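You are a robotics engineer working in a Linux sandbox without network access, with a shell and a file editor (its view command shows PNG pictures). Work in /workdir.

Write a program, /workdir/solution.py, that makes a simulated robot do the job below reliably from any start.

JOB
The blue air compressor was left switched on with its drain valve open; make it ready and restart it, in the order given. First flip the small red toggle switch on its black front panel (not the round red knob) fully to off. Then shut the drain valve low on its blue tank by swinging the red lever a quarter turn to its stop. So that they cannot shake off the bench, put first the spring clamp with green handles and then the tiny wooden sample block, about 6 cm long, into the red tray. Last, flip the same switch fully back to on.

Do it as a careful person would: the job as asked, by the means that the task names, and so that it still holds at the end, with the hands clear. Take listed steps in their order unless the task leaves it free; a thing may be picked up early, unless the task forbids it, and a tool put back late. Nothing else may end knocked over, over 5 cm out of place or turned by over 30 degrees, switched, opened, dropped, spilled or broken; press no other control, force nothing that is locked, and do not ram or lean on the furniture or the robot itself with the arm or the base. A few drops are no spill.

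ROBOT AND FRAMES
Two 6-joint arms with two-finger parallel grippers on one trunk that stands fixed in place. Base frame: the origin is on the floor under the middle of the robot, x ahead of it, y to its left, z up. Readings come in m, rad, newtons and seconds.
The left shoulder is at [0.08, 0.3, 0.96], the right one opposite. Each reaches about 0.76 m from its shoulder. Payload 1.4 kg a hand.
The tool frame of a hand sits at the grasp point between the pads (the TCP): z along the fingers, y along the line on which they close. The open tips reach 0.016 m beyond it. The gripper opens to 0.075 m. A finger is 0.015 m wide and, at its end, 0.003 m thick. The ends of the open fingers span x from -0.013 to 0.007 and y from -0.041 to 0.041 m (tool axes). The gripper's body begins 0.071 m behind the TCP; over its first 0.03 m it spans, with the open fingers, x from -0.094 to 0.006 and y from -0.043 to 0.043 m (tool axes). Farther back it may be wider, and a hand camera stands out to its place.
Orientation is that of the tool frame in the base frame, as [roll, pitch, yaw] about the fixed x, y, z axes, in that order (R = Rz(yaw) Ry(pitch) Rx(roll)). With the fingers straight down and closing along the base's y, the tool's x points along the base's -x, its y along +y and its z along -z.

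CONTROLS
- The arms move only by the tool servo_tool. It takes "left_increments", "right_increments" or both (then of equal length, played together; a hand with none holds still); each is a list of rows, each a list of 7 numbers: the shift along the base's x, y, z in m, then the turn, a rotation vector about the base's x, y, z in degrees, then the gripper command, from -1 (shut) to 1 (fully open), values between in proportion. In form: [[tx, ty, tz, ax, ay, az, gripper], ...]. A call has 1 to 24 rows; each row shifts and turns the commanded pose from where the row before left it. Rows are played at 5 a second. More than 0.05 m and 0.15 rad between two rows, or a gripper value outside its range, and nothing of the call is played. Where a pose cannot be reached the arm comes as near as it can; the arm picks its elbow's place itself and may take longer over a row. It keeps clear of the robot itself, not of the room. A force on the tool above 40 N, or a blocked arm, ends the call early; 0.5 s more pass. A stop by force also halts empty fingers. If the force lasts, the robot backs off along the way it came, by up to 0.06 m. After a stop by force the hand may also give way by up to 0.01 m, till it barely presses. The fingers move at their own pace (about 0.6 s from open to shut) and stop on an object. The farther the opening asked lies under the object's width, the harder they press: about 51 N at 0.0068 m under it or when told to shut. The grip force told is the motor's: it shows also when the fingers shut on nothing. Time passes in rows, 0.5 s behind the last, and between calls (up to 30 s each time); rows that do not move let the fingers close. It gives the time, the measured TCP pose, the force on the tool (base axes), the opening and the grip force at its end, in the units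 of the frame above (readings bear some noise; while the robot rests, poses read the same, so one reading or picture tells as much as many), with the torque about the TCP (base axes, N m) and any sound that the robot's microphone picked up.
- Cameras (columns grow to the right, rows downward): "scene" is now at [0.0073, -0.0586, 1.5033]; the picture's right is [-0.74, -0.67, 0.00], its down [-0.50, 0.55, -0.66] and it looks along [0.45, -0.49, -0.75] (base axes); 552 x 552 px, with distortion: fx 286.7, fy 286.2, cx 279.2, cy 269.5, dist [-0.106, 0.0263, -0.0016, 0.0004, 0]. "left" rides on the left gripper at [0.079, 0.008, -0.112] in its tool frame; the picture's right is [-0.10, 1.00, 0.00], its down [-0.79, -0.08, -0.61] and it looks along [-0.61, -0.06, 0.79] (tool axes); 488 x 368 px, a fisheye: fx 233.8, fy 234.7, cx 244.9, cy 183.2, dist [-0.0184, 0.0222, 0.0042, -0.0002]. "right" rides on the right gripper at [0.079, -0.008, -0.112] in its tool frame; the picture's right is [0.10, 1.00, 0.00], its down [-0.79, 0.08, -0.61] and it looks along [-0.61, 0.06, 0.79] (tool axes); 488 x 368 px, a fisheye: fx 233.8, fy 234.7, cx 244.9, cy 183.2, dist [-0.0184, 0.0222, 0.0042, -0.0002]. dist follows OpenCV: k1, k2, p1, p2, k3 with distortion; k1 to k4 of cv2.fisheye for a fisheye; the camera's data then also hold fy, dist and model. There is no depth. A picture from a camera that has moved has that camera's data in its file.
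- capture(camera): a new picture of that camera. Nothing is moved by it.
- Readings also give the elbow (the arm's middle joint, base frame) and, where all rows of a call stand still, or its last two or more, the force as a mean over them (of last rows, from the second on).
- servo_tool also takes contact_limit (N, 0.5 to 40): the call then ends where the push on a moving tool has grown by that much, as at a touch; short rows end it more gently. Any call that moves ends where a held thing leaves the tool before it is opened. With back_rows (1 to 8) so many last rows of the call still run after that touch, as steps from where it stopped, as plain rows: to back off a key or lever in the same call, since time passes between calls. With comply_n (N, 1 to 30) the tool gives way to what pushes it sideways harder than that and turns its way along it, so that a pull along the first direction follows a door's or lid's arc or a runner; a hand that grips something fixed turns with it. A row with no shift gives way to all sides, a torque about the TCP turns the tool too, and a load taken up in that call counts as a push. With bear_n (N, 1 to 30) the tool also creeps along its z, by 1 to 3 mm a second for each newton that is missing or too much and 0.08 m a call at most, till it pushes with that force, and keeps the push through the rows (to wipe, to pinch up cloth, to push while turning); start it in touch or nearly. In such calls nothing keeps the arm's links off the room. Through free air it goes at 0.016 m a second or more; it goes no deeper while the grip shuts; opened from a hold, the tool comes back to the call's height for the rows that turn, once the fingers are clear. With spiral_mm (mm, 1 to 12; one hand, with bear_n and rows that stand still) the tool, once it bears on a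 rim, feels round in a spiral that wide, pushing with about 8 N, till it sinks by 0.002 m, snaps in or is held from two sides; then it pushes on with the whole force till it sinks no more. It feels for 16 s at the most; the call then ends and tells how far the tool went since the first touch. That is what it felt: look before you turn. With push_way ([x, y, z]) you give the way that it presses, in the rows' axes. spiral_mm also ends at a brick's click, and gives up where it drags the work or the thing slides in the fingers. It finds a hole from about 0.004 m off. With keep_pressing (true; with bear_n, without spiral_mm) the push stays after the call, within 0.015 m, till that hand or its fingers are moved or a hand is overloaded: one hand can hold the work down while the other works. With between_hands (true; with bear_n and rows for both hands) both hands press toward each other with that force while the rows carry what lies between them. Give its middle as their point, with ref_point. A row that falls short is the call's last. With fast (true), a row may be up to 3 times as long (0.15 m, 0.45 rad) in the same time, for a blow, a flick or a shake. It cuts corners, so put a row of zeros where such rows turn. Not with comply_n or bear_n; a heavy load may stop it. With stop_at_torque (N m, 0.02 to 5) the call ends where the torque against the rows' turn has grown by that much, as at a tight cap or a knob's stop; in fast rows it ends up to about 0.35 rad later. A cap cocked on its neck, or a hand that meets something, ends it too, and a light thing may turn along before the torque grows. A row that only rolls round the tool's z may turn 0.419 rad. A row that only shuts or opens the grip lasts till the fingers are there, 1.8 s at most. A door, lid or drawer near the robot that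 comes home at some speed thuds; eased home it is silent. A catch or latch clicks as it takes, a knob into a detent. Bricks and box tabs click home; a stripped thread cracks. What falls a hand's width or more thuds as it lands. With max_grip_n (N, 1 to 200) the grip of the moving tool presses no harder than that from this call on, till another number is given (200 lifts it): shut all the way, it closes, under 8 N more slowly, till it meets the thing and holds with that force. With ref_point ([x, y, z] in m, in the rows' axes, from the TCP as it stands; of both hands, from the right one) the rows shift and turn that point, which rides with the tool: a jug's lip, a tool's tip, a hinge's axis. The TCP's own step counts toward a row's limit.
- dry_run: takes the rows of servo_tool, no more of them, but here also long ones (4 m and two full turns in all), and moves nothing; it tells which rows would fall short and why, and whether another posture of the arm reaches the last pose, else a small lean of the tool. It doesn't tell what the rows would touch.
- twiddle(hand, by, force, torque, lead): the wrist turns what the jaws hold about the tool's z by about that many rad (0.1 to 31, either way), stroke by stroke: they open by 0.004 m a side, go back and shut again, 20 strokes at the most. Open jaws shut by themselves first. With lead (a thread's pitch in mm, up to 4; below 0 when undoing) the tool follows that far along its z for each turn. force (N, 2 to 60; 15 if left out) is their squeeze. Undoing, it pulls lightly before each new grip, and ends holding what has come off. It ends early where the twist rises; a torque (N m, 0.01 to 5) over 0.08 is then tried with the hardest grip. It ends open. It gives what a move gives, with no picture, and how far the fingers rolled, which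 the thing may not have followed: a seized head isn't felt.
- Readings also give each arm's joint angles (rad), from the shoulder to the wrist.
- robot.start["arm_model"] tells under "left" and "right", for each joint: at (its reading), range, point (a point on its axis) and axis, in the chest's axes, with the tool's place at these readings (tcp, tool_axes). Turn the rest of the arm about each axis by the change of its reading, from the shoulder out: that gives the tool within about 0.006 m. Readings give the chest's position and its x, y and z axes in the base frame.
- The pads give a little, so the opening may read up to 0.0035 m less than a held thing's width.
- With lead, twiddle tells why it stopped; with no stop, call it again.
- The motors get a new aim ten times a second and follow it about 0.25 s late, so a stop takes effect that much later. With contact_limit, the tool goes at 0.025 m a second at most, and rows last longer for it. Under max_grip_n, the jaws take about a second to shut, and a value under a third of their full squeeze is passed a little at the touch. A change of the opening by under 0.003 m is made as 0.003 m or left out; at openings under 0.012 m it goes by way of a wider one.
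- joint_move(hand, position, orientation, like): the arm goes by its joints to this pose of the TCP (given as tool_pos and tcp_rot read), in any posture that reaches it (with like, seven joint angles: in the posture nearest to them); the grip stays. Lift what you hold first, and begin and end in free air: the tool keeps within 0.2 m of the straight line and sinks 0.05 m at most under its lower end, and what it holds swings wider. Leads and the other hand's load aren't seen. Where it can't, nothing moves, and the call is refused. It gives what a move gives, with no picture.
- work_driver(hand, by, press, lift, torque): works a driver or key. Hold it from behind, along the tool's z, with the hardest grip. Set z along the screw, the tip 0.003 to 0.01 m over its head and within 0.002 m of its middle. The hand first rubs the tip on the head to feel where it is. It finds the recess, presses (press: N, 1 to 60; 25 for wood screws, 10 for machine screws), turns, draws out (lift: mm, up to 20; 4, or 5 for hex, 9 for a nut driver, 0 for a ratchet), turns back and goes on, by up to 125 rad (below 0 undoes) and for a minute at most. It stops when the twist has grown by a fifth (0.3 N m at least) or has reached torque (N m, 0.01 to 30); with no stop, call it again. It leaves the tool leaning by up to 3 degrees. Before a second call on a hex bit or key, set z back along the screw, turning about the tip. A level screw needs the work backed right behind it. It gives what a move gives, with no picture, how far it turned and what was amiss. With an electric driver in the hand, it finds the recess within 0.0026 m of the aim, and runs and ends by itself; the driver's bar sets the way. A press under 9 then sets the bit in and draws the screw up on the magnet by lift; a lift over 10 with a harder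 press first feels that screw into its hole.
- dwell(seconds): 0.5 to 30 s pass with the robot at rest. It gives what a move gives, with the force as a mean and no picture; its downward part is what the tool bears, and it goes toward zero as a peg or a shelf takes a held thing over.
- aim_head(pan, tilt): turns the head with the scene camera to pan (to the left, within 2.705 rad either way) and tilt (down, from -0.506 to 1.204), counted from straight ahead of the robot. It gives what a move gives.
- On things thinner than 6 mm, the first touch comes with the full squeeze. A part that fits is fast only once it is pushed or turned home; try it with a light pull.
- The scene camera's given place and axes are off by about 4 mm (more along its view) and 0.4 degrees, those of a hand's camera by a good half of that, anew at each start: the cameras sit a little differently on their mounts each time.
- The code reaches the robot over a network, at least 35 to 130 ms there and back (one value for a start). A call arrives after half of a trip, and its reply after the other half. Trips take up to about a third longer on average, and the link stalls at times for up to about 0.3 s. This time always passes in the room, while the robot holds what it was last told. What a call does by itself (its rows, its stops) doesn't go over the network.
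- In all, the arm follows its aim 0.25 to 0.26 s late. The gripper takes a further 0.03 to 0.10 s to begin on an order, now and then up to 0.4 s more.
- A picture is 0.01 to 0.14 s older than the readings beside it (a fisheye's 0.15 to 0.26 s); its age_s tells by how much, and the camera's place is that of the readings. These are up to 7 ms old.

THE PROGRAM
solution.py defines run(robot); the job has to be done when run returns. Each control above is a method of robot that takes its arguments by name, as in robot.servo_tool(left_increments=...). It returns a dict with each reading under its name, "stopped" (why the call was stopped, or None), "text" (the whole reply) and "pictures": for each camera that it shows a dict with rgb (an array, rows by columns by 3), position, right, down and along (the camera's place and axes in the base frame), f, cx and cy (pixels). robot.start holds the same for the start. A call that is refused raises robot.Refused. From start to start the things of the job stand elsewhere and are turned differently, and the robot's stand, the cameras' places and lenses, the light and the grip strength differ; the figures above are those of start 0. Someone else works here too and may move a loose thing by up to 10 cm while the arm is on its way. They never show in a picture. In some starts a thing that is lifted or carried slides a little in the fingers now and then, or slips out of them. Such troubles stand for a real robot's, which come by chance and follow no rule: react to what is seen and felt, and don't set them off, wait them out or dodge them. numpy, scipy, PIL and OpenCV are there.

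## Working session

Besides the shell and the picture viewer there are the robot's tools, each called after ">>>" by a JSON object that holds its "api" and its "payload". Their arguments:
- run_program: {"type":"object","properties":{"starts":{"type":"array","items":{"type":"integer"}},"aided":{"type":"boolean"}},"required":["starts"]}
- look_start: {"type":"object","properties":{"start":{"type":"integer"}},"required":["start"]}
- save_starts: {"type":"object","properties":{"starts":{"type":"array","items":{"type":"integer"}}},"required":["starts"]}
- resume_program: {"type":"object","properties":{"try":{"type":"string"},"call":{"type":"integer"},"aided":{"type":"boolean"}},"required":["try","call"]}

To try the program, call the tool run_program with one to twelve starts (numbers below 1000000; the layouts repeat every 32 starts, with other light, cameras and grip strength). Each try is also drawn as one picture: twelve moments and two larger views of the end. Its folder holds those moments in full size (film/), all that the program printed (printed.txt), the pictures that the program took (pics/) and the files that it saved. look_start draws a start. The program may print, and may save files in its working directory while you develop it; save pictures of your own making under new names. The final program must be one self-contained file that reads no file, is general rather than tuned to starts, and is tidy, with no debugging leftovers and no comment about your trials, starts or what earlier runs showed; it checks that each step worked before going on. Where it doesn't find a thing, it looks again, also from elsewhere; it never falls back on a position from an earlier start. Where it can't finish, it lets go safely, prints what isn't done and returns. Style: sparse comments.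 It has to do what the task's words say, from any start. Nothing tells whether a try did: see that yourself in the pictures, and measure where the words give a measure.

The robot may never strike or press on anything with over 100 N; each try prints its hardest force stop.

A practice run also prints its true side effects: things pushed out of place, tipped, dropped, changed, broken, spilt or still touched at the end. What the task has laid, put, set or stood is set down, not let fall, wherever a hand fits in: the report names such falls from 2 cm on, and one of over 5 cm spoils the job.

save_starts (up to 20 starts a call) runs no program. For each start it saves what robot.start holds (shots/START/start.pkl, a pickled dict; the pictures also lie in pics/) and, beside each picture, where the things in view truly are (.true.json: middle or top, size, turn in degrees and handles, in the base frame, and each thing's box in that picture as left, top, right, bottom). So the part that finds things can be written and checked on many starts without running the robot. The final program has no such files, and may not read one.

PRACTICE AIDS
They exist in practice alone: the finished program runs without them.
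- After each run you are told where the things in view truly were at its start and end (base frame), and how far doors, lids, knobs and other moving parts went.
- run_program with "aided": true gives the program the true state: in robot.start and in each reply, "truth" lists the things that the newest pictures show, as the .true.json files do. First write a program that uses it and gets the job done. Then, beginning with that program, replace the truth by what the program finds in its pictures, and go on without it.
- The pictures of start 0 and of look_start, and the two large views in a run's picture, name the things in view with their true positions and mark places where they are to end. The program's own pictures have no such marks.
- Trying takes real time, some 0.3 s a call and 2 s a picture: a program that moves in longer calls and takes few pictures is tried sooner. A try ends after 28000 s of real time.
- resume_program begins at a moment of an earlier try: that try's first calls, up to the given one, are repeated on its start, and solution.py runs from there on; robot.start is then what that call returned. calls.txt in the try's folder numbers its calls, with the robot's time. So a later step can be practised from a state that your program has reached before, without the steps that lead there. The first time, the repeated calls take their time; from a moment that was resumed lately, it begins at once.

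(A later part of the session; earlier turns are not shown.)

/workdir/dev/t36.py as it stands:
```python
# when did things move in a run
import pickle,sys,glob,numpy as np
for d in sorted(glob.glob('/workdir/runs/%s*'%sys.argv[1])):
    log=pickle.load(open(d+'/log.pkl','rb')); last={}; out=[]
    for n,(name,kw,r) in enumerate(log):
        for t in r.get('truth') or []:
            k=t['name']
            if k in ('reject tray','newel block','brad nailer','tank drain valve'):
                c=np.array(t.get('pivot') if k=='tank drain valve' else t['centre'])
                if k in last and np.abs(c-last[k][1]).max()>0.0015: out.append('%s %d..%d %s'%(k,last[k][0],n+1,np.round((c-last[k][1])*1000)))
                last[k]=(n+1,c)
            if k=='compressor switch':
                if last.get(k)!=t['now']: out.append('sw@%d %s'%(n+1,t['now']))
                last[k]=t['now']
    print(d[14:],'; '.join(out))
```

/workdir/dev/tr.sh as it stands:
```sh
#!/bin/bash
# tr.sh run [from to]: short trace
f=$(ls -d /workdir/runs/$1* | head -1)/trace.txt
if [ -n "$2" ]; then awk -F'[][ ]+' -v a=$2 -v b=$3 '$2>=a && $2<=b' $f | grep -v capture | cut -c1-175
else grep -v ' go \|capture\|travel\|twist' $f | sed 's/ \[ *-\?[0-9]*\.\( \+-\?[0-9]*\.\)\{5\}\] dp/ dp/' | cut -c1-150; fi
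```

>>> {"api": "run_program", "payload": {"starts": [45,56,38,77,62,58,42,87], "aided": true}}

```text
start 45: the program ran to its end; ended at 319 s after 173 calls; force stops 0; side effects: none; picture: runs/027_start45/film.png
truly, at the start (base frame, m): compressor switch middle [0.731, -0.07, 1.064], turned to 24.0 degrees (shut -24.0, open 24.0); tank drain valve middle [0.737, -0.04, 0.951], turned to 90.0 degrees (shut 0.0, open 90.0); spring clamp middle [0.39, 0.114, 0.89], turned 62.0 degrees; reject tray middle [0.558, -0.195, 0.91], turned 90.0 degrees; oak sample middle [0.434, -0.184, 0.889], turned 71.0 degrees; vise screw middle [0.251, 0.518, 0.888], turned to 3547.5 degrees (shut 0.0, open 7200.0); spring clamp handle middle [0.429, 0.102, 0.89], turned to -0.0 degrees (shut 0.0, open 38.0); newel block middle [0.53, 0.25, 0.924], turned -10.0 degrees; brad nailer middle [0.537, -0.445, 0.906], turned 90.0 degrees; nailer magazine middle [0.56, -0.351, 0.904], slid to 0.0 (shut 0.0, open 0.11); vise jaw middle [0.32, 0.55, 0.955], slid to 0.0493 (shut 0.0, open 0.1); pulls drawer middle [0.564, -0.273, 0.761], slid to 0.0 (shut 0.0, open 0.328); hinges drawer middle [0.564, 0.343, 0.761], slid to 0.0 (shut 0.0, open 0.328)
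truly, at the end (base frame, m): compressor switch middle [0.731, -0.07, 1.064], turned to 24.0 degrees (shut -24.0, open 24.0); tank drain valve middle [0.738, -0.06, 0.932], turned to 2.7 degrees (shut 0.0, open 90.0); spring clamp middle [0.569, -0.2, 0.894], turned 76.0 degrees; reject tray middle [0.556, -0.194, 0.91], turned 91.0 degrees; oak sample middle [0.535, -0.151, 0.893], turned 90.0 degrees; vise jaw middle [0.32, 0.55, 0.955], slid to 0.0493 (shut 0.0, open 0.1); nailer trigger middle [0.494, -0.465, 0.906], slid to -0.0 (shut 0.0, open 0.006); brad nailer middle [0.537, -0.445, 0.906], turned 90.0 degrees; vise screw middle [0.251, 0.518, 0.888], turned to 3547.5 degrees (shut 0.0, open 7200.0); nailer safety nose middle [0.44, -0.342, 0.906], slid to -0.0 (shut 0.0, open 0.006); nailer magazine middle [0.56, -0.351, 0.904], slid to 0.0 (shut 0.0, open 0.11); newel block middle [0.53, 0.25, 0.924], turned -10.0 degrees; niche back middle [0.43, -0.8, 0.886], turned -93.0 degrees; nailer magazine catch middle [0.625, -0.336, 0.906], turned to -0.0 degrees (shut 0.0, open 14.0)
truly, parts that move: compressor switch turns from -24 (shut) to 24 (open) degrees: 24 at the start, -24 to 24 on the way, 24 at the end; tank drain valve turns from 0 (shut) to 90 (open) degrees: 90 at the start, 2.7 to 90 on the way, 2.7 at the end; vise screw turns from 0 (shut) to 7200 (open) degrees: 3547.5 at the start, 3547.5 to 3547.5 on the way, 3547.5 at the end; spring clamp handle turns from 0 (shut) to 38 (open) degrees: -0 at the start, -0 to -0 on the way, -0 at the end; nailer magazine slides from 0 (shut) to 110 (open) mm: 0 at the start, 0 to 0 on the way, 0 at the end; vise jaw slides from 0 (shut) to 100 (open) mm: 49.3 at the start, 49.3 to 49.3 on the way,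 49.3 at the end; pulls drawer slides from 0 (shut) to 328 (open) mm: 0 at the start, 0 to 0 on the way, 0 at the end; hinges drawer slides from 0 (shut) to 328 (open) mm: 0 at the start, 0 to 0 on the way, 0 at the end
Done: switch off
Done: drain valve shut
Done: clamp into the tray
Done: block into the tray
Done: switch on

start 56: the program ran to its end; ended at 565 s after 310 calls; force stops 0; side effects: none; picture: runs/027_start56/film.png
truly, at the start (base frame, m): compressor switch middle [0.731, -0.07, 1.064], turned to 24.0 degrees (shut -24.0, open 24.0); tank drain valve middle [0.737, -0.04, 0.951], turned to 90.0 degrees (shut 0.0, open 90.0); spring clamp middle [0.447, 0.057, 0.89], turned 43.0 degrees; reject tray middle [0.558, -0.195, 0.91], turned 90.0 degrees; oak sample middle [0.418, -0.096, 0.889], turned 26.0 degrees; vise screw middle [0.251, 0.518, 0.888], turned to 3547.5 degrees (shut 0.0, open 7200.0); newel block middle [0.53, 0.25, 0.924], turned -10.0 degrees; vise jaw middle [0.32, 0.55, 0.955], slid to 0.0493 (shut 0.0, open 0.1); brad nailer middle [0.537, -0.445, 0.906], turned 90.0 degrees; nailer magazine middle [0.56, -0.351, 0.904], slid to 0.0 (shut 0.0, open 0.11); pulls drawer middle [0.564, -0.273, 0.761], slid to 0.0 (shut 0.0, open 0.328); hinges drawer middle [0.564, 0.343, 0.761], slid to 0.0 (shut 0.0, open 0.328); spring clamp handle middle [0.48, 0.034, 0.89], turned to -0.0 degrees (shut 0.0, open 38.0)
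truly, at the end (base frame, m): compressor switch middle [0.731, -0.07, 1.064], turned to 23.1 degrees (shut -24.0, open 24.0); tank drain valve middle [0.738, -0.06, 0.932], turned to 0.0 degrees (shut 0.0, open 90.0); spring clamp middle [0.592, -0.184, 0.894], turned -60.0 degrees; reject tray middle [0.558, -0.195, 0.91], turned 90.0 degrees; oak sample middle [0.533, -0.268, 0.893], turned -75.0 degrees; vise jaw middle [0.32, 0.55, 0.955], slid to 0.0493 (shut 0.0, open 0.1); vise screw middle [0.251, 0.518, 0.888], turned to 3547.5 degrees (shut 0.0, open 7200.0); nailer trigger middle [0.494, -0.465, 0.906], slid to -0.0 (shut 0.0, open 0.006); brad nailer middle [0.537, -0.445, 0.906], turned 90.0 degrees; nailer safety nose middle [0.44, -0.342, 0.906], slid to -0.0 (shut 0.0, open 0.006); nailer magazine middle [0.56, -0.351, 0.904], slid to 0.0 (shut 0.0, open 0.11); newel block middle [0.53, 0.25, 0.924], turned -10.0 degrees; niche back middle [0.43, -0.8, 0.886], turned -93.0 degrees; nailer magazine catch middle [0.625, -0.336, 0.906], turned to -0.0 degrees (shut 0.0, open 14.0); mixing cup middle [0.42, 0.86, 0.93], turned -90.0 degrees
truly, parts that move: compressor switch turns from -24 (shut) to 24 (open) degrees: 24 at the start, -24 to 24 on the way, 23.1 at the end; tank drain valve turns from 0 (shut) to 90 (open) degrees: 90 at the start, 0 to 90 on the way, 0 at the end; vise screw turns from 0 (shut) to 7200 (open) degrees: 3547.5 at the start, 3547.5 to 3547.5 on the way, 3547.5 at the end; vise jaw slides from 0 (shut) to 100 (open) mm: 49.3 at the start, 49.3 to 49.3 on the way, 49.3 at the end; nailer magazine slides from 0 (shut) to 110 (open) mm: 0 at the start, 0 to 0 on the way, 0 at the end; pulls drawer slides from 0 (shut) to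 328 (open) mm: 0 at the start, 0 to 0 on the way, 0 at the end; hinges drawer slides from 0 (shut) to 328 (open) mm: 0 at the start, 0 to 0 on the way, 0 at the end; spring clamp handle turns from 0 (shut) to 38 (open) degrees: -0 at the start, -0 to -0 on the way, -0 at the end
Done: switch off
Done: drain valve shut
Done: clamp into the tray
Done: block into the tray
Done: switch on

start 38: the program ran to its end; ended at 333 s after 183 calls; force stops 0; side effects: none; picture: runs/027_start38/film.png
truly, at the start (base frame, m): compressor switch middle [0.681, 0.08, 1.064], turned to 24.0 degrees (shut -24.0, open 24.0); tank drain valve middle [0.687, 0.11, 0.951], turned to 90.0 degrees (shut 0.0, open 90.0); spring clamp middle [0.528, 0.253, 0.89], turned -39.0 degrees; reject tray middle [0.508, -0.045, 0.91], turned 90.0 degrees; oak sample middle [0.38, -0.048, 0.889], turned 57.0 degrees; newel block middle [0.48, 0.4, 0.924], turned -10.0 degrees; spring clamp handle middle [0.51, 0.217, 0.89], turned to -0.0 degrees (shut 0.0, open 38.0); niche back middle [0.38, -0.65, 0.886], turned -93.0 degrees; nailer trigger middle [0.444, -0.315, 0.906], slid to -0.0 (shut 0.0, open 0.006); brad nailer middle [0.487, -0.295, 0.906], turned 90.0 degrees; nailer safety nose middle [0.39, -0.192, 0.906], slid to -0.0 (shut 0.0, open 0.006); safety valve ring middle [0.675, 0.27, 1.058], slid to -0.0 (shut 0.0, open 0.008); hinges drawer middle [0.514, 0.493, 0.761], slid to 0.0 (shut 0.0, open 0.328); nailer magazine middle [0.51, -0.201, 0.904], slid to 0.0 (shut 0.0, open 0.11); air regulator knob middle [0.685, 0.17, 1.058], turned to 45.0 degrees (shut -90.0, open 90.0); vise screw middle [0.201, 0.668, 0.888], turned to 3547.5 degrees (shut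 0.0, open 7200.0)
truly, at the end (base frame, m): compressor switch middle [0.681, 0.08, 1.064], turned to 24.0 degrees (shut -24.0, open 24.0); tank drain valve middle [0.688, 0.09, 0.931], turned to -0.0 degrees (shut 0.0, open 90.0); spring clamp middle [0.539, -0.045, 0.894], turned -91.0 degrees; reject tray middle [0.508, -0.045, 0.91], turned 90.0 degrees; oak sample middle [0.456, -0.092, 0.893], turned -90.0 degrees; vise jaw middle [0.27, 0.7, 0.955], slid to 0.0493 (shut 0.0, open 0.1); brad nailer middle [0.487, -0.295, 0.906], turned 90.0 degrees; nailer trigger middle [0.444, -0.315, 0.906], slid to -0.0 (shut 0.0, open 0.006); vise screw middle [0.201, 0.668, 0.888], turned to 3547.5 degrees (shut 0.0, open 7200.0); newel block middle [0.48, 0.4, 0.924], turned -10.0 degrees; nailer safety nose middle [0.39, -0.192, 0.906], slid to -0.0 (shut 0.0, open 0.006); nailer magazine middle [0.51, -0.201, 0.904], slid to 0.0 (shut 0.0, open 0.11); staple gun lever middle [0.581, -0.704, 1.004], turned to -0.0 degrees (shut 0.0, open 24.0); nailer magazine catch middle [0.575, -0.186, 0.906], turned to -0.0 degrees (shut 0.0, open 14.0); staple gun middle [0.58, -0.708, 0.927], turned -100.0 degrees
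truly, parts that move: compressor switch turns from -24 (shut) to 24 (open) degrees: 24 at the start, -24 to 24 on the way, 24 at the end; tank drain valve turns from 0 (shut) to 90 (open) degrees: 90 at the start, -0 to 90 on the way, -0 at the end; spring clamp handle turns from 0 (shut) to 38 (open) degrees: -0 at the start, -0 to -0 on the way, -0 at the end; nailer trigger slides from 0 (shut) to 6 (open) mm: -0 at the start, -0 to -0 on the way, -0 at the end; nailer safety nose slides from 0 (shut) to 6 (open) mm: -0 at the start, -0 to -0 on the way, -0 at the end; safety valve ring slides from 0 (shut) to 8 (open) mm: -0 at the start, -0 to -0 on the way, -0 at the end; hinges drawer slides from 0 (shut) to 328 (open) mm: 0 at the start, 0 to 0 on the way, 0 at the end; nailer magazine slides from 0 (shut) to 110 (open) mm: 0 at the start, 0 to 0 on the way, 0 at the end
Done: switch off
Done: drain valve shut
Done: clamp into the tray
Done: block into the tray
Done: switch on

start 77: the program ran to its end; ended at 374 s after 206 calls; force stops 0; side effects: none; picture: runs/027_start77/film.png
truly, at the start (base frame, m): compressor switch middle [0.731, -0.07, 1.064], turned to 24.0 degrees (shut -24.0, open 24.0); tank drain valve middle [0.737, -0.04, 0.951], turned to 90.0 degrees (shut 0.0, open 90.0); spring clamp middle [0.39, 0.114, 0.89], turned 62.0 degrees; reject tray middle [0.558, -0.195, 0.91], turned 90.0 degrees; oak sample middle [0.434, -0.184, 0.889], turned 71.0 degrees; vise screw middle [0.251, 0.518, 0.888], turned to 3547.5 degrees (shut 0.0, open 7200.0); spring clamp handle middle [0.429, 0.102, 0.89], turned to -0.0 degrees (shut 0.0, open 38.0); newel block middle [0.53, 0.25, 0.924], turned -10.0 degrees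; brad nailer middle [0.537, -0.445, 0.906], turned 90.0 degrees; nailer magazine middle [0.56, -0.351, 0.904], slid to 0.0 (shut 0.0, open 0.11); vise jaw middle [0.32, 0.55, 0.955], slid to 0.0493 (shut 0.0, open 0.1); pulls drawer middle [0.564, -0.273, 0.761], slid to 0.0 (shut 0.0, open 0.328); hinges drawer middle [0.564, 0.343, 0.761], slid to 0.0 (shut 0.0, open 0.328)
truly, at the end (base frame, m): compressor switch middle [0.731, -0.07, 1.064], turned to 24.0 degrees (shut -24.0, open 24.0); tank drain valve middle [0.738, -0.06, 0.931], turned to -0.0 degrees (shut 0.0, open 90.0); spring clamp middle [0.562, -0.202, 0.894], turned 76.0 degrees; reject tray middle [0.557, -0.195, 0.91], turned 90.0 degrees; oak sample middle [0.526, -0.152, 0.893], turned 89.0 degrees; vise jaw middle [0.32, 0.55, 0.955], slid to 0.0493 (shut 0.0, open 0.1); nailer trigger middle [0.494, -0.465, 0.906], slid to -0.0 (shut 0.0, open 0.006); vise screw middle [0.251, 0.518, 0.888], turned to 3547.5 degrees (shut 0.0, open 7200.0); brad nailer middle [0.537, -0.445, 0.906], turned 90.0 degrees; nailer safety nose middle [0.44, -0.342, 0.906], slid to -0.0 (shut 0.0, open 0.006); nailer magazine middle [0.56, -0.351, 0.904], slid to 0.0 (shut 0.0, open 0.11); newel block middle [0.53, 0.25, 0.924], turned -10.0 degrees; niche back middle [0.43, -0.8, 0.886], turned -93.0 degrees; mixing cup middle [0.42, 0.86, 0.93], turned -90.0 degrees
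truly, parts that move: compressor switch turns from -24 (shut) to 24 (open) degrees: 24 at the start, -24 to 24 on the way, 24 at the end; tank drain valve turns from 0 (shut) to 90 (open) degrees: 90 at the start, 0 to 90 on the way, -0 at the end; vise screw turns from 0 (shut) to 7200 (open) degrees: 3547.5 at the start, 3547.5 to 3547.5 on the way, 3547.5 at the end; spring clamp handle turns from 0 (shut) to 38 (open) degrees: -0 at the start, -0 to -0 on the way, -0 at the end; nailer magazine slides from 0 (shut) to 110 (open) mm: 0 at the start, 0 to 0 on the way, 0 at the end; vise jaw slides from 0 (shut) to 100 (open) mm: 49.3 at the start, 49.3 to 49.3 on the way, 49.3 at the end; pulls drawer slides from 0 (shut) to 328 (open) mm: 0 at the start, 0 to 0 on the way, 0 at the end; hinges drawer slides from 0 (shut) to 328 (open) mm: 0 at the start, 0 to 0 on the way, 0 at the end
Done: switch off
Done: drain valve shut
Done: clamp into the tray
Done: block into the tray
Done: switch on

start 62: the program ran to its end; ended at 1380 s after 374 calls; force stops 0; side effects: sample block on the floor; picture: runs/027_start62/film.png
truly, at the start (base frame, m): compressor switch middle [0.731, -0.02, 1.064], turned to 24.0 degrees (shut -24.0, open 24.0); tank drain valve middle [0.737, 0.01, 0.951], turned to 90.0 degrees (shut 0.0, open 90.0); spring clamp middle [0.557, 0.177, 0.89], turned -26.0 degrees; reject tray middle [0.545, -0.132, 0.91], turned 98.0 degrees; oak sample middle [0.405, -0.158, 0.889], turned 73.0 degrees; nailer safety nose middle [0.44, -0.292, 0.906], slid to -0.0 (shut 0.0, open 0.006); brad nailer middle [0.537, -0.395, 0.906], turned 90.0 degrees; newel block middle [0.53, 0.3, 0.924], turned -10.0 degrees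; nailer magazine middle [0.56, -0.301, 0.904], slid to 0.0 (shut 0.0, open 0.11); spring clamp handle middle [0.547, 0.138, 0.89], turned to -0.0 degrees (shut 0.0, open 38.0); pulls drawer middle [0.564, -0.223, 0.761], slid to 0.0 (shut 0.0, open 0.328); hinges drawer middle [0.564, 0.393, 0.761], slid to 0.0 (shut 0.0, open 0.328); vise jaw middle [0.32, 0.6, 0.955], slid to 0.0493 (shut 0.0, open 0.1); nailer magazine catch middle [0.625, -0.286, 0.906], turned to -0.0 degrees (shut 0.0, open 14.0)
truly, at the end (base frame, m): compressor switch middle [0.731, -0.02, 1.052], turned to -24.0 degrees (shut -24.0, open 24.0); tank drain valve middle [0.738, -0.01, 0.931], turned to -0.0 degrees (shut 0.0, open 90.0); spring clamp middle [0.588, -0.109, 0.894], turned -54.0 degrees; reject tray middle [0.545, -0.132, 0.91], turned 98.0 degrees; nailer trigger middle [0.494, -0.415, 0.906], slid to -0.0 (shut 0.0, open 0.006); brad nailer middle [0.537, -0.395, 0.906], turned 90.0 degrees; nailer safety nose middle [0.44, -0.292, 0.906], slid to -0.0 (shut 0.0, open 0.006); nailer magazine middle [0.56, -0.301, 0.904], slid to 0.0 (shut 0.0, open 0.11); niche back middle [0.43, -0.75, 0.886], turned -93.0 degrees; newel block middle [0.53, 0.3, 0.924], turned -10.0 degrees; nailer magazine catch middle [0.625, -0.286, 0.906], turned to -0.0 degrees (shut 0.0, open 14.0)
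truly, parts that move: compressor switch turns from -24 (shut) to 24 (open) degrees: 24 at the start, -24 to 24 on the way, -24 at the end; tank drain valve turns from 0 (shut) to 90 (open) degrees: 90 at the start, -0 to 90 on the way, -0 at the end; nailer safety nose slides from 0 (shut) to 6 (open) mm: -0 at the start, -0 to -0 on the way, -0 at the end; nailer magazine slides from 0 (shut) to 110 (open) mm: 0 at the start, 0 to 0 on the way, 0 at the end; spring clamp handle turns from 0 (shut) to 38 (open) degrees: -0 at the start, -0 to -0 on the way, -0 at the end; pulls drawer slides from 0 (shut) to 328 (open) mm: 0 at the start, 0 to 0 on the way, 0 at the end; hinges drawer slides from 0 (shut) to 328 (open) mm: 0 at the start, 0 to 0 on the way, 0 at the end; vise jaw slides from 0 (shut) to 100 (open) mm: 49.3 at the start, 49.3 to 49.3 on the way, 49.3 at the end
Done: switch off
Done: drain valve shut
Done: clamp into the tray
Trying again: the right arm was stopped on its way
Trying again: the block is out of reach
Trouble: the block was not found
Trying again: the block is out of reach
Trouble: the block was not found
Trying again: the block is out of reach
Trouble: the block was not found
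Trying again: the block is out of reach
Trouble: the block was not found
Not done: block into the tray, switch on

start 58: the program ran to its end; ended at 361 s after 205 calls; force stops 0; side effects: none; picture: runs/027_start58/film.png
truly, at the start (base frame, m): compressor switch middle [0.731, 0.13, 1.064], turned to 24.0 degrees (shut -24.0, open 24.0); tank drain valve middle [0.737, 0.16, 0.951], turned to 90.0 degrees (shut 0.0, open 90.0); spring clamp middle [0.446, 0.373, 0.89], turned -5.0 degrees; reject tray middle [0.558, 0.005, 0.91], turned 90.0 degrees; oak sample middle [0.524, 0.211, 0.889], turned 58.0 degrees; spring clamp handle middle [0.451, 0.333, 0.89], turned to -0.0 degrees (shut 0.0, open 38.0); nailer trigger middle [0.494, -0.265, 0.906], slid to -0.0 (shut 0.0, open 0.006); brad nailer middle [0.537, -0.245, 0.906], turned 90.0 degrees; nailer safety nose middle [0.44, -0.142, 0.906], slid to -0.0 (shut 0.0, open 0.006); newel block middle [0.53, 0.45, 0.924], turned -10.0 degrees; nailer magazine middle [0.56, -0.151, 0.904], slid to 0.0 (shut 0.0, open 0.11); niche back middle [0.43, -0.6, 0.886], turned -93.0 degrees; nailer magazine catch middle [0.625, -0.136, 0.906], turned to -0.0 degrees (shut 0.0, open 14.0); pulls drawer middle [0.564, -0.073, 0.761], slid to 0.0 (shut 0.0, open 0.328); hinges drawer middle [0.564, 0.543, 0.761], slid to 0.0 (shut 0.0, open 0.328)
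truly, at the end (base frame, m): compressor switch middle [0.731, 0.13, 1.064], turned to 24.0 degrees (shut -24.0, open 24.0); tank drain valve middle [0.737, 0.141, 0.931], turned to -0.0 degrees (shut 0.0, open 90.0); spring clamp middle [0.523, 0.014, 0.894], turned 88.0 degrees; reject tray middle [0.558, 0.005, 0.91], turned 90.0 degrees; oak sample middle [0.605, 0.056, 0.893], turned 90.0 degrees; vise jaw middle [0.32, 0.75, 0.955], slid to 0.0493 (shut 0.0, open 0.1); vise screw middle [0.251, 0.718, 0.888], turned to 3547.5 degrees (shut 0.0, open 7200.0); niche back middle [0.43, -0.6, 0.886], turned -93.0 degrees; brad nailer middle [0.537, -0.245, 0.906], turned 90.0 degrees; nailer trigger middle [0.494, -0.265, 0.906], slid to -0.0 (shut 0.0, open 0.006); staple gun lever middle [0.631, -0.654, 1.004], turned to -0.0 degrees (shut 0.0, open 24.0); newel block middle [0.53, 0.45, 0.924], turned -10.0 degrees; nailer safety nose middle [0.44, -0.142, 0.906], slid to -0.0 (shut 0.0, open 0.006); staple gun middle [0.63, -0.658, 0.927], turned -100.0 degrees; nailer magazine middle [0.56, -0.151, 0.904], slid to 0.0 (shut 0.0, open 0.11)
truly, parts that move: compressor switch turns from -24 (shut) to 24 (open) degrees: 24 at the start, -24 to 24 on the way, 24 at the end; tank drain valve turns from 0 (shut) to 90 (open) degrees: 90 at the start, -0 to 90 on the way, -0 at the end; spring clamp handle turns from 0 (shut) to 38 (open) degrees: -0 at the start, -0 to -0 on the way, -0 at the end; nailer trigger slides from 0 (shut) to 6 (open) mm: -0 at the start, -0 to -0 on the way, -0 at the end; nailer safety nose slides from 0 (shut) to 6 (open) mm: -0 at the start, -0 to -0 on the way, -0 at the end; nailer magazine slides from 0 (shut) to 110 (open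) mm: 0 at the start, 0 to 0 on the way, 0 at the end; nailer magazine catch turns from 0 (shut) to 14 (open) degrees: -0 at the start, -0 to -0 on the way, -0 at the end; pulls drawer slides from 0 (shut) to 328 (open) mm: 0 at the start, 0 to 0 on the way, 0 at the end
Done: switch off
Done: drain valve shut
Done: clamp into the tray
Done: block into the tray
Done: switch on

start 42: the program crashed; ended at 272 s after 133 calls; force stops 0; side effects: none; picture: runs/027_start42/film.png
truly, at the start (base frame, m): tank drain valve middle [0.634, -0.621, 0.951], turned to 90.0 degrees (shut 0.0, open 90.0); spring clamp middle [0.476, -0.359, 0.89], turned 40.0 degrees; reject tray middle [0.398, -0.603, 0.91], turned 45.0 degrees; oak sample middle [0.304, -0.508, 0.889], turned 171.0 degrees; spring clamp handle middle [0.508, -0.384, 0.89], turned to -0.0 degrees (shut 0.0, open 38.0); vise screw middle [0.685, 0.118, 0.888], turned to 3547.5 degrees (shut 0.0, open 7200.0); pulls drawer middle [0.347, -0.662, 0.761], slid to 0.0 (shut 0.0, open 0.328); newel block middle [0.693, -0.269, 0.924], turned -55.0 degrees; vise jaw middle [0.757, 0.092, 0.955], slid to 0.0493 (shut 0.0, open 0.1)
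truly, at the end (base frame, m): tank drain valve middle [0.621, -0.634, 0.931], turned to -0.0 degrees (shut 0.0, open 90.0); spring clamp middle [0.444, -0.623, 0.894], turned -136.0 degrees; reject tray middle [0.398, -0.603, 0.91], turned 45.0 degrees; oak sample middle [0.325, -0.634, 0.893], turned 30.0 degrees; spring clamp handle middle [0.41, -0.6, 0.894], turned to -0.0 degrees (shut 0.0, open 38.0); nailer magazine middle [0.289, -0.714, 0.904], slid to 0.0 (shut 0.0, open 0.11); nailer safety nose middle [0.211, -0.624, 0.906], slid to -0.0 (shut 0.0, open 0.006); nailer trigger middle [0.162, -0.749, 0.906], slid to -0.0 (shut 0.0, open 0.006); brad nailer middle [0.206, -0.765, 0.906], turned 45.0 degrees; pulls drawer middle [0.347, -0.662, 0.761], slid to 0.0 (shut 0.0, open 0.328); air regulator knob middle [0.675, -0.576, 1.058], turned to 45.0 degrees (shut -90.0, open 90.0); air hose middle [0.451, -0.99, 0.908]; air compressor middle [0.74, -0.641, 1.057], turned -135.0 degrees; safety valve ring middle [0.739, -0.498, 1.058], slid to -0.0 (shut 0.0, open 0.008)
truly, parts that move: tank drain valve turns from 0 (shut) to 90 (open) degrees: 90 at the start, -0 to 90 on the way, -0 at the end; spring clamp handle turns from 0 (shut) to 38 (open) degrees: -0 at the start, -0 to -0 on the way, -0 at the end; vise screw turns from 0 (shut) to 7200 (open) degrees: 3547.5 at the start, 3547.5 to 3547.5 on the way, 3547.5 at the end; pulls drawer slides from 0 (shut) to 328 (open) mm: 0 at the start, 0 to 0 on the way, 0 at the end; vise jaw slides from 0 (shut) to 100 (open) mm: 49.3 at the start, 49.3 to 49.3 on the way, 49.3 at the end; air regulator knob turns from -90 (shut) to 90 (open) degrees: 45 at the start, 45 to 45 on the way, 45 at the end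; safety valve ring slides from 0 (shut) to 8 (open) mm: -0 at the start, -0 to -0 on the way, -0 at the end; nailer trigger slides from 0 (shut) to 6 (open) mm: -0 at the start, -0 to -0 on the way, -0 at the end
Done: switch off
Done: drain valve shut
Done: clamp into the tray
Done: block into the tray
Traceback (most recent call last):
  File "solution.py", line 1697, in go
    run(Spy(robot))
    ~~~^^^^^^^^^^^^
  File "solution.py", line 1609, in run
    action(world, *arguments)
    ~~~~~~^^^^^^^^^^^^^^^^^^^
  File "solution.py", line 1203, in set_control
    arm, opening, axis, places, axes = plan_stroke(world, control, goal, most_lead)
                                       ~~~~~~~~~~~^^^^^^^^^^^^^^^^^^^^^^^^^^^^^^^^^
  File "solution.py", line 1154, in plan_stroke
    opening = min(0.072, np.dot(control.size, [np.sin(lead.max()), np.cos(lead.max())]) + 0.022)
                                                      ~~~~~~~~^^
ValueError: zero-size array to reduction operation maximum which has no identity

start 87: the program ran to its end; ended at 542 s after 294 calls; force stops 1, the hardest at 47 N; side effects: none; picture: runs/027_start87/film.png
truly, at the start (base frame, m): compressor switch middle [0.731, -0.07, 1.064], turned to 24.0 degrees (shut -24.0, open 24.0); tank drain valve middle [0.737, -0.04, 0.951], turned to 90.0 degrees (shut 0.0, open 90.0); spring clamp middle [0.539, 0.054, 0.89], turned -118.0 degrees; reject tray middle [0.558, -0.195, 0.91], turned 90.0 degrees; oak sample middle [0.387, 0.019, 0.889], turned -122.0 degrees; vise screw middle [0.251, 0.518, 0.888], turned to 3547.5 degrees (shut 0.0, open 7200.0); newel block middle [0.53, 0.25, 0.924], turned -10.0 degrees; brad nailer middle [0.537, -0.445, 0.906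], turned 90.0 degrees; nailer magazine middle [0.56, -0.351, 0.904], slid to 0.0 (shut 0.0, open 0.11); vise jaw middle [0.32, 0.55, 0.955], slid to 0.0493 (shut 0.0, open 0.1); pulls drawer middle [0.564, -0.273, 0.761], slid to 0.0 (shut 0.0, open 0.328); hinges drawer middle [0.564, 0.343, 0.761], slid to 0.0 (shut 0.0, open 0.328); spring clamp handle middle [0.5, 0.064, 0.89], turned to -0.0 degrees (shut 0.0, open 38.0)
truly, at the end (base frame, m): compressor switch middle [0.731, -0.07, 1.064], turned to 24.0 degrees (shut -24.0, open 24.0); tank drain valve middle [0.737, -0.059, 0.931], turned to -0.0 degrees (shut 0.0, open 90.0); spring clamp middle [0.597, -0.19, 0.894], turned -74.0 degrees; reject tray middle [0.558, -0.198, 0.91], turned 90.0 degrees; oak sample middle [0.518, -0.24, 0.893], turned -74.0 degrees; vise jaw middle [0.32, 0.55, 0.955], slid to 0.0493 (shut 0.0, open 0.1); vise screw middle [0.251, 0.518, 0.888], turned to 3547.5 degrees (shut 0.0, open 7200.0); nailer trigger middle [0.494, -0.465, 0.906], slid to -0.0 (shut 0.0, open 0.006); brad nailer middle [0.537, -0.445, 0.906], turned 90.0 degrees; nailer safety nose middle [0.44, -0.342, 0.906], slid to -0.0 (shut 0.0, open 0.006); nailer magazine middle [0.56, -0.351, 0.904], slid to 0.0 (shut 0.0, open 0.11); newel block middle [0.53, 0.25, 0.924], turned -10.0 degrees; niche back middle [0.43, -0.8, 0.886], turned -93.0 degrees; nailer magazine catch middle [0.625, -0.336, 0.906], turned to -0.0 degrees (shut 0.0, open 14.0)
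truly, parts that move: compressor switch turns from -24 (shut) to 24 (open) degrees: 24 at the start, -24 to 24 on the way, 24 at the end; tank drain valve turns from 0 (shut) to 90 (open) degrees: 90 at the start, -0 to 90 on the way, -0 at the end; vise screw turns from 0 (shut) to 7200 (open) degrees: 3547.5 at the start, 3547.5 to 3547.5 on the way, 3547.5 at the end; nailer magazine slides from 0 (shut) to 110 (open) mm: 0 at the start, 0 to 0 on the way, 0 at the end; vise jaw slides from 0 (shut) to 100 (open) mm: 49.3 at the start, 49.3 to 49.3 on the way, 49.3 at the end; pulls drawer slides from 0 (shut) to 328 (open) mm: 0 at the start, 0 to 0 on the way, 0 at the end; hinges drawer slides from 0 (shut) to 328 (open) mm: 0 at the start, 0 to 0 on the way, 0 at the end; spring clamp handle turns from 0 (shut) to 38 (open) degrees: -0 at the start, -0 to -0 on the way, -0 at the end
Done: switch off
Done: drain valve shut
Done: clamp into the tray
Done: block into the tray
Done: switch on
```

```bash
cd /workdir; dev/tr.sh 027_start62 | grep -v 'panel\|pressed\|click' | sed -n 8,75p | cut -c1-170; python dev/t36.py 027
```

```text
[ 45  81.3] pinched 0.0526 force [-4.6  2.   1.4]
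[ 58  97.0] stroke valve left from 53: cost 4.01 ypr [-25.   8. -94.] sw 0 lead 53 turn 29 open 0.071 gaps [ 4.  6. 27.]
[ 73 115.7] pinched 0.0162 force [-5.3  2.4 -0.4]
[ 89 137.6] spot tray [0.99 0.   0.   0.  ] off 3 1 -1
[ 89 137.6] spot block [1.   1.   0.97 0.  ] off 3 -0 1
[ 89 137.6] spot clamp [0.96 0.96 0.   0.  ] off 1 5 -1
[ 89 137.6] carry clamp left cost 4.64 pick 0.38 lay inf (best 1.17) lean -24 tilt 0 width 0.041  RELAY
[ 92 156.7] look clamp left 1.05 []  marks 6 dp [6. 3. 5.] change [ 3. -1. -0.] off 4 4 -1
[ 95 160.2] look clamp left 0.92 []  marks 6 dp [ 9. -3. -1.] change [-4. -2.  0.] off 0 3 -1
[ 99 165.2] gripped clamp 0.0428 [-1.  1.  0.] [-0.2  0.3 -0.4]
[100 167.0] lifted clamp 0.0428
[109 180.1] down 0.0428 [ 1. -0. -1.] [-1.5  0.6 -0.3]
[114 185.7] look clamp left 1.01 []  marks 6 dp [ 3. -2.  3.] change [2. 3. 2.] off 0 -2 -1
[114 185.7] carry clamp right cost 2.34 pick 1.09 lay 1.24 (best 1.17) lean -24 tilt 11 width 0.041  
[118 203.4] look clamp right 1.04 []  marks 6 dp [2. 1. 3.] change [2. 3. 0.] off 3 2 -0
[122 208.3] look clamp right 0.93 []  marks 5 dp [12.  7. -5.] change [-1. -2.  0.] off 2 -1 -0
[130 222.8] gripped clamp 0.0436 [ 0.  1. -0.] [2.2 2.  1.9]
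[131 224.6] lifted clamp 0.0436
[131 224.6] berth [0.022 0.003 3.665] 1.24
[134 233.4] look tray right 1.11 []  marks 5 dp [ 2.  2. -0.] change [3. 2. 1.] off 6 4 0
[134 233.4] berth [0.022 0.003 3.665] 1.24
[138 243.1] down 0.0432 [1. 1. 6.] [-2.1  0.   0.8]
[143 248.7] look clamp NOT SEEN 0.60
[143 248.7] lookout right 0.95 [ 0.61  0.81  0.49  1.4   0.56 -1.07]
[146 264.3] look clamp right 0.75 []  marks 6 dp [8. 5. 1.] change [16. -6. -2.] off 11 1 0
[150 286.9] spot tray [0.99 0.   0.   0.  ] off 3 2 -1
[150 286.9] spot clamp [0. 0. 0. 0.] 
[150 286.9] spot block [1.   1.   0.97 0.  ] off 3 -0 1
[150 286.9] carry block right cost 0.87 pick 0.86 lay 0.00 (best 0.00) lean -16 tilt 0 width 0.029  
[153 322.9] look block right 1.11 []  marks 6 dp [5. 3. 2.] change [ 0. -1. -1.] off 3 -1 -0
[157 326.8] look block right 1.12 []  marks 6 dp [6. 5. 1.] change [-0.  0. -0.] off 3 -1 -0
[164 334.9] gripped block 0.0295 [ 0. -0.  3.] [ 1.6  0.5 -0.6]
[165 336.7] lifted block 0.0295
[165 336.7] berth [-0.023 -0.056  4.712] 0.00
[166 339.8]    ! servo_tool {'heard': 'thud, thud, thud', 'stopped in row 9 (right hand)': 'the held thing left the tool; the commanded pose is now th
[166 339.8] STOPPED stopped in row 9 (right hand): the held thing left the tool; the commanded pose is now the measured one
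[171 346.5] spot tray [0.99 0.74 0.   0.  ] off 3 2 -1
[171 346.5] spot clamp [0.82 0.   0.   0.  ] off 15 -5 0
[171 346.5] spot block [0. 0. 0. 0.] 
[174 364.6] spot tray [0.98 0.   0.   0.  ] off 3 1 -1
[174 364.6] spot clamp [0. 0. 0. 0.] 
[174 364.6] spot block [0. 0. 0. 0.] 
[177 397.3] spot tray [1.   0.96 0.   0.  ] off 4 2 -1
[177 397.3] spot clamp [0. 0. 0. 0.] 
[177 397.3] spot block [0.47 0.   0.   0.  ] off 196 298 -78
[177 397.3] lookout left 1.75 [ 0.18  0.91  0.4   0.97 -0.14 -2.04]
[180 432.8] look block NOT SEEN 0.57
[184 442.6] spot tray [0.99 0.83 0.   0.  ] off 3 1 -1
[184 442.6] spot clamp [0.83 0.   0.   0.  ] off 15 -6 1
[184 442.6] spot block [0. 0. 0. 0.] 
[187 457.6] spot tray [0.97 0.   0.   0.  ] off 3 1 -1
[187 457.6] spot clamp [0. 0. 0. 0.] 
[187 457.6] spot block [0. 0. 0. 0.] 
[190 490.3] spot tray [1.   0.98 0.   0.  ] off 3 2 -1
[190 490.3] spot clamp [0. 0. 0. 0.] 
[190 490.3] spot block [0. 0. 0. 0.] 
[190 490.3] lookout right 0.65 [ 0.58  0.66  0.64  1.34  0.12 -1.7 ]
[194 527.9] look block NOT SEEN 0.15
[194 527.9] lookout right 0.58 [ 1.06  0.64  0.75  1.16  0.39 -1.41]
[197 535.6] look block NOT SEEN 0.24
[197 535.6] lookout right 0.53 [ 0.76  0.22  1.27  1.15  0.16 -1.64]
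[200 542.1] look block NOT SEEN 0.35
[200 542.1] lookout left 0.71 [-0.42  0.57  0.69  1.68 -0.29  0.94]
[205 559.3] look block NOT SEEN 0.23
[205 559.3] lookout left 0.88 [-0.68  0.69  0.72  1.14 -0.39  1.41]
[208 567.0] look block NOT SEEN 0.17
[208 567.0] lookout right 0.86 [ 0.61  0.61  0.85  1.09  0.39 -1.4 ]
[213 584.6] look block NOT SEEN 0.15
027_start38 sw@1 24.0; sw@3 23.9; sw@19 2.4; sw@20 -3.2; sw@21 -9.0; sw@22 -14.8; sw@24 -24.0; sw@170 -2.5; sw@171 3.2; sw@172 9.2; sw@173 14.5; sw@175 24.0
027_start42 sw@13 23.9
027_start45 sw@1 24.0; sw@3 23.9; sw@21 2.4; sw@22 -3.1; sw@23 -8.9; sw@25 -23.8; sw@27 -23.9; sw@29 -24.0; reject tray 59..60 [-2.  1.  0.]; sw@160 0.6; sw@161 6.0; sw@162 11.2; sw@163 11.3; sw@164 24.0
027_start56 sw@1 24.0; sw@3 23.9; sw@21 2.7; sw@22 -2.6; sw@23 -8.9; sw@24 -14.5; sw@25 -14.2; sw@26 -24.0; sw@297 -2.0; sw@298 2.5; sw@299 9.3; sw@300 7.8; sw@301 9.4; sw@302 11.2; sw@303 24.0; sw@305 22.9; sw@307 23.0; sw@309 23.1
027_start58 sw@1 24.0; sw@3 23.9; sw@24 3.2; sw@25 -2.6; sw@26 -8.6; sw@27 -14.4; sw@29 -24.0; sw@192 -3.1; sw@193 2.2; sw@194 7.9; sw@195 13.6; sw@196 13.5; sw@197 24.0; sw@198 22.6; sw@199 24.0
027_start62 sw@1 24.0; sw@3 23.9; sw@23 2.4; sw@24 -3.3; sw@25 -9.1; sw@26 -14.6; sw@27 -14.5; sw@28 -24.0
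027_start77 sw@1 24.0; sw@3 23.9; sw@33 2.0; sw@34 -3.7; sw@35 -9.3; sw@37 -24.0; sw@193 1.1; sw@194 6.5; sw@195 12.3; sw@196 12.6; sw@197 24.0; sw@198 22.2; sw@199 24.0
027_start87 sw@1 24.0; sw@4 23.9; sw@25 2.5; sw@26 -3.8; sw@27 -9.0; sw@28 -14.5; sw@30 -24.0; reject tray 260..261 [ 0. -3.  0.]; sw@281 1.0; sw@282 5.8; sw@283 11.4; sw@284 10.9; sw@285 23.7; sw@286 23.3; sw@287 24.0
```

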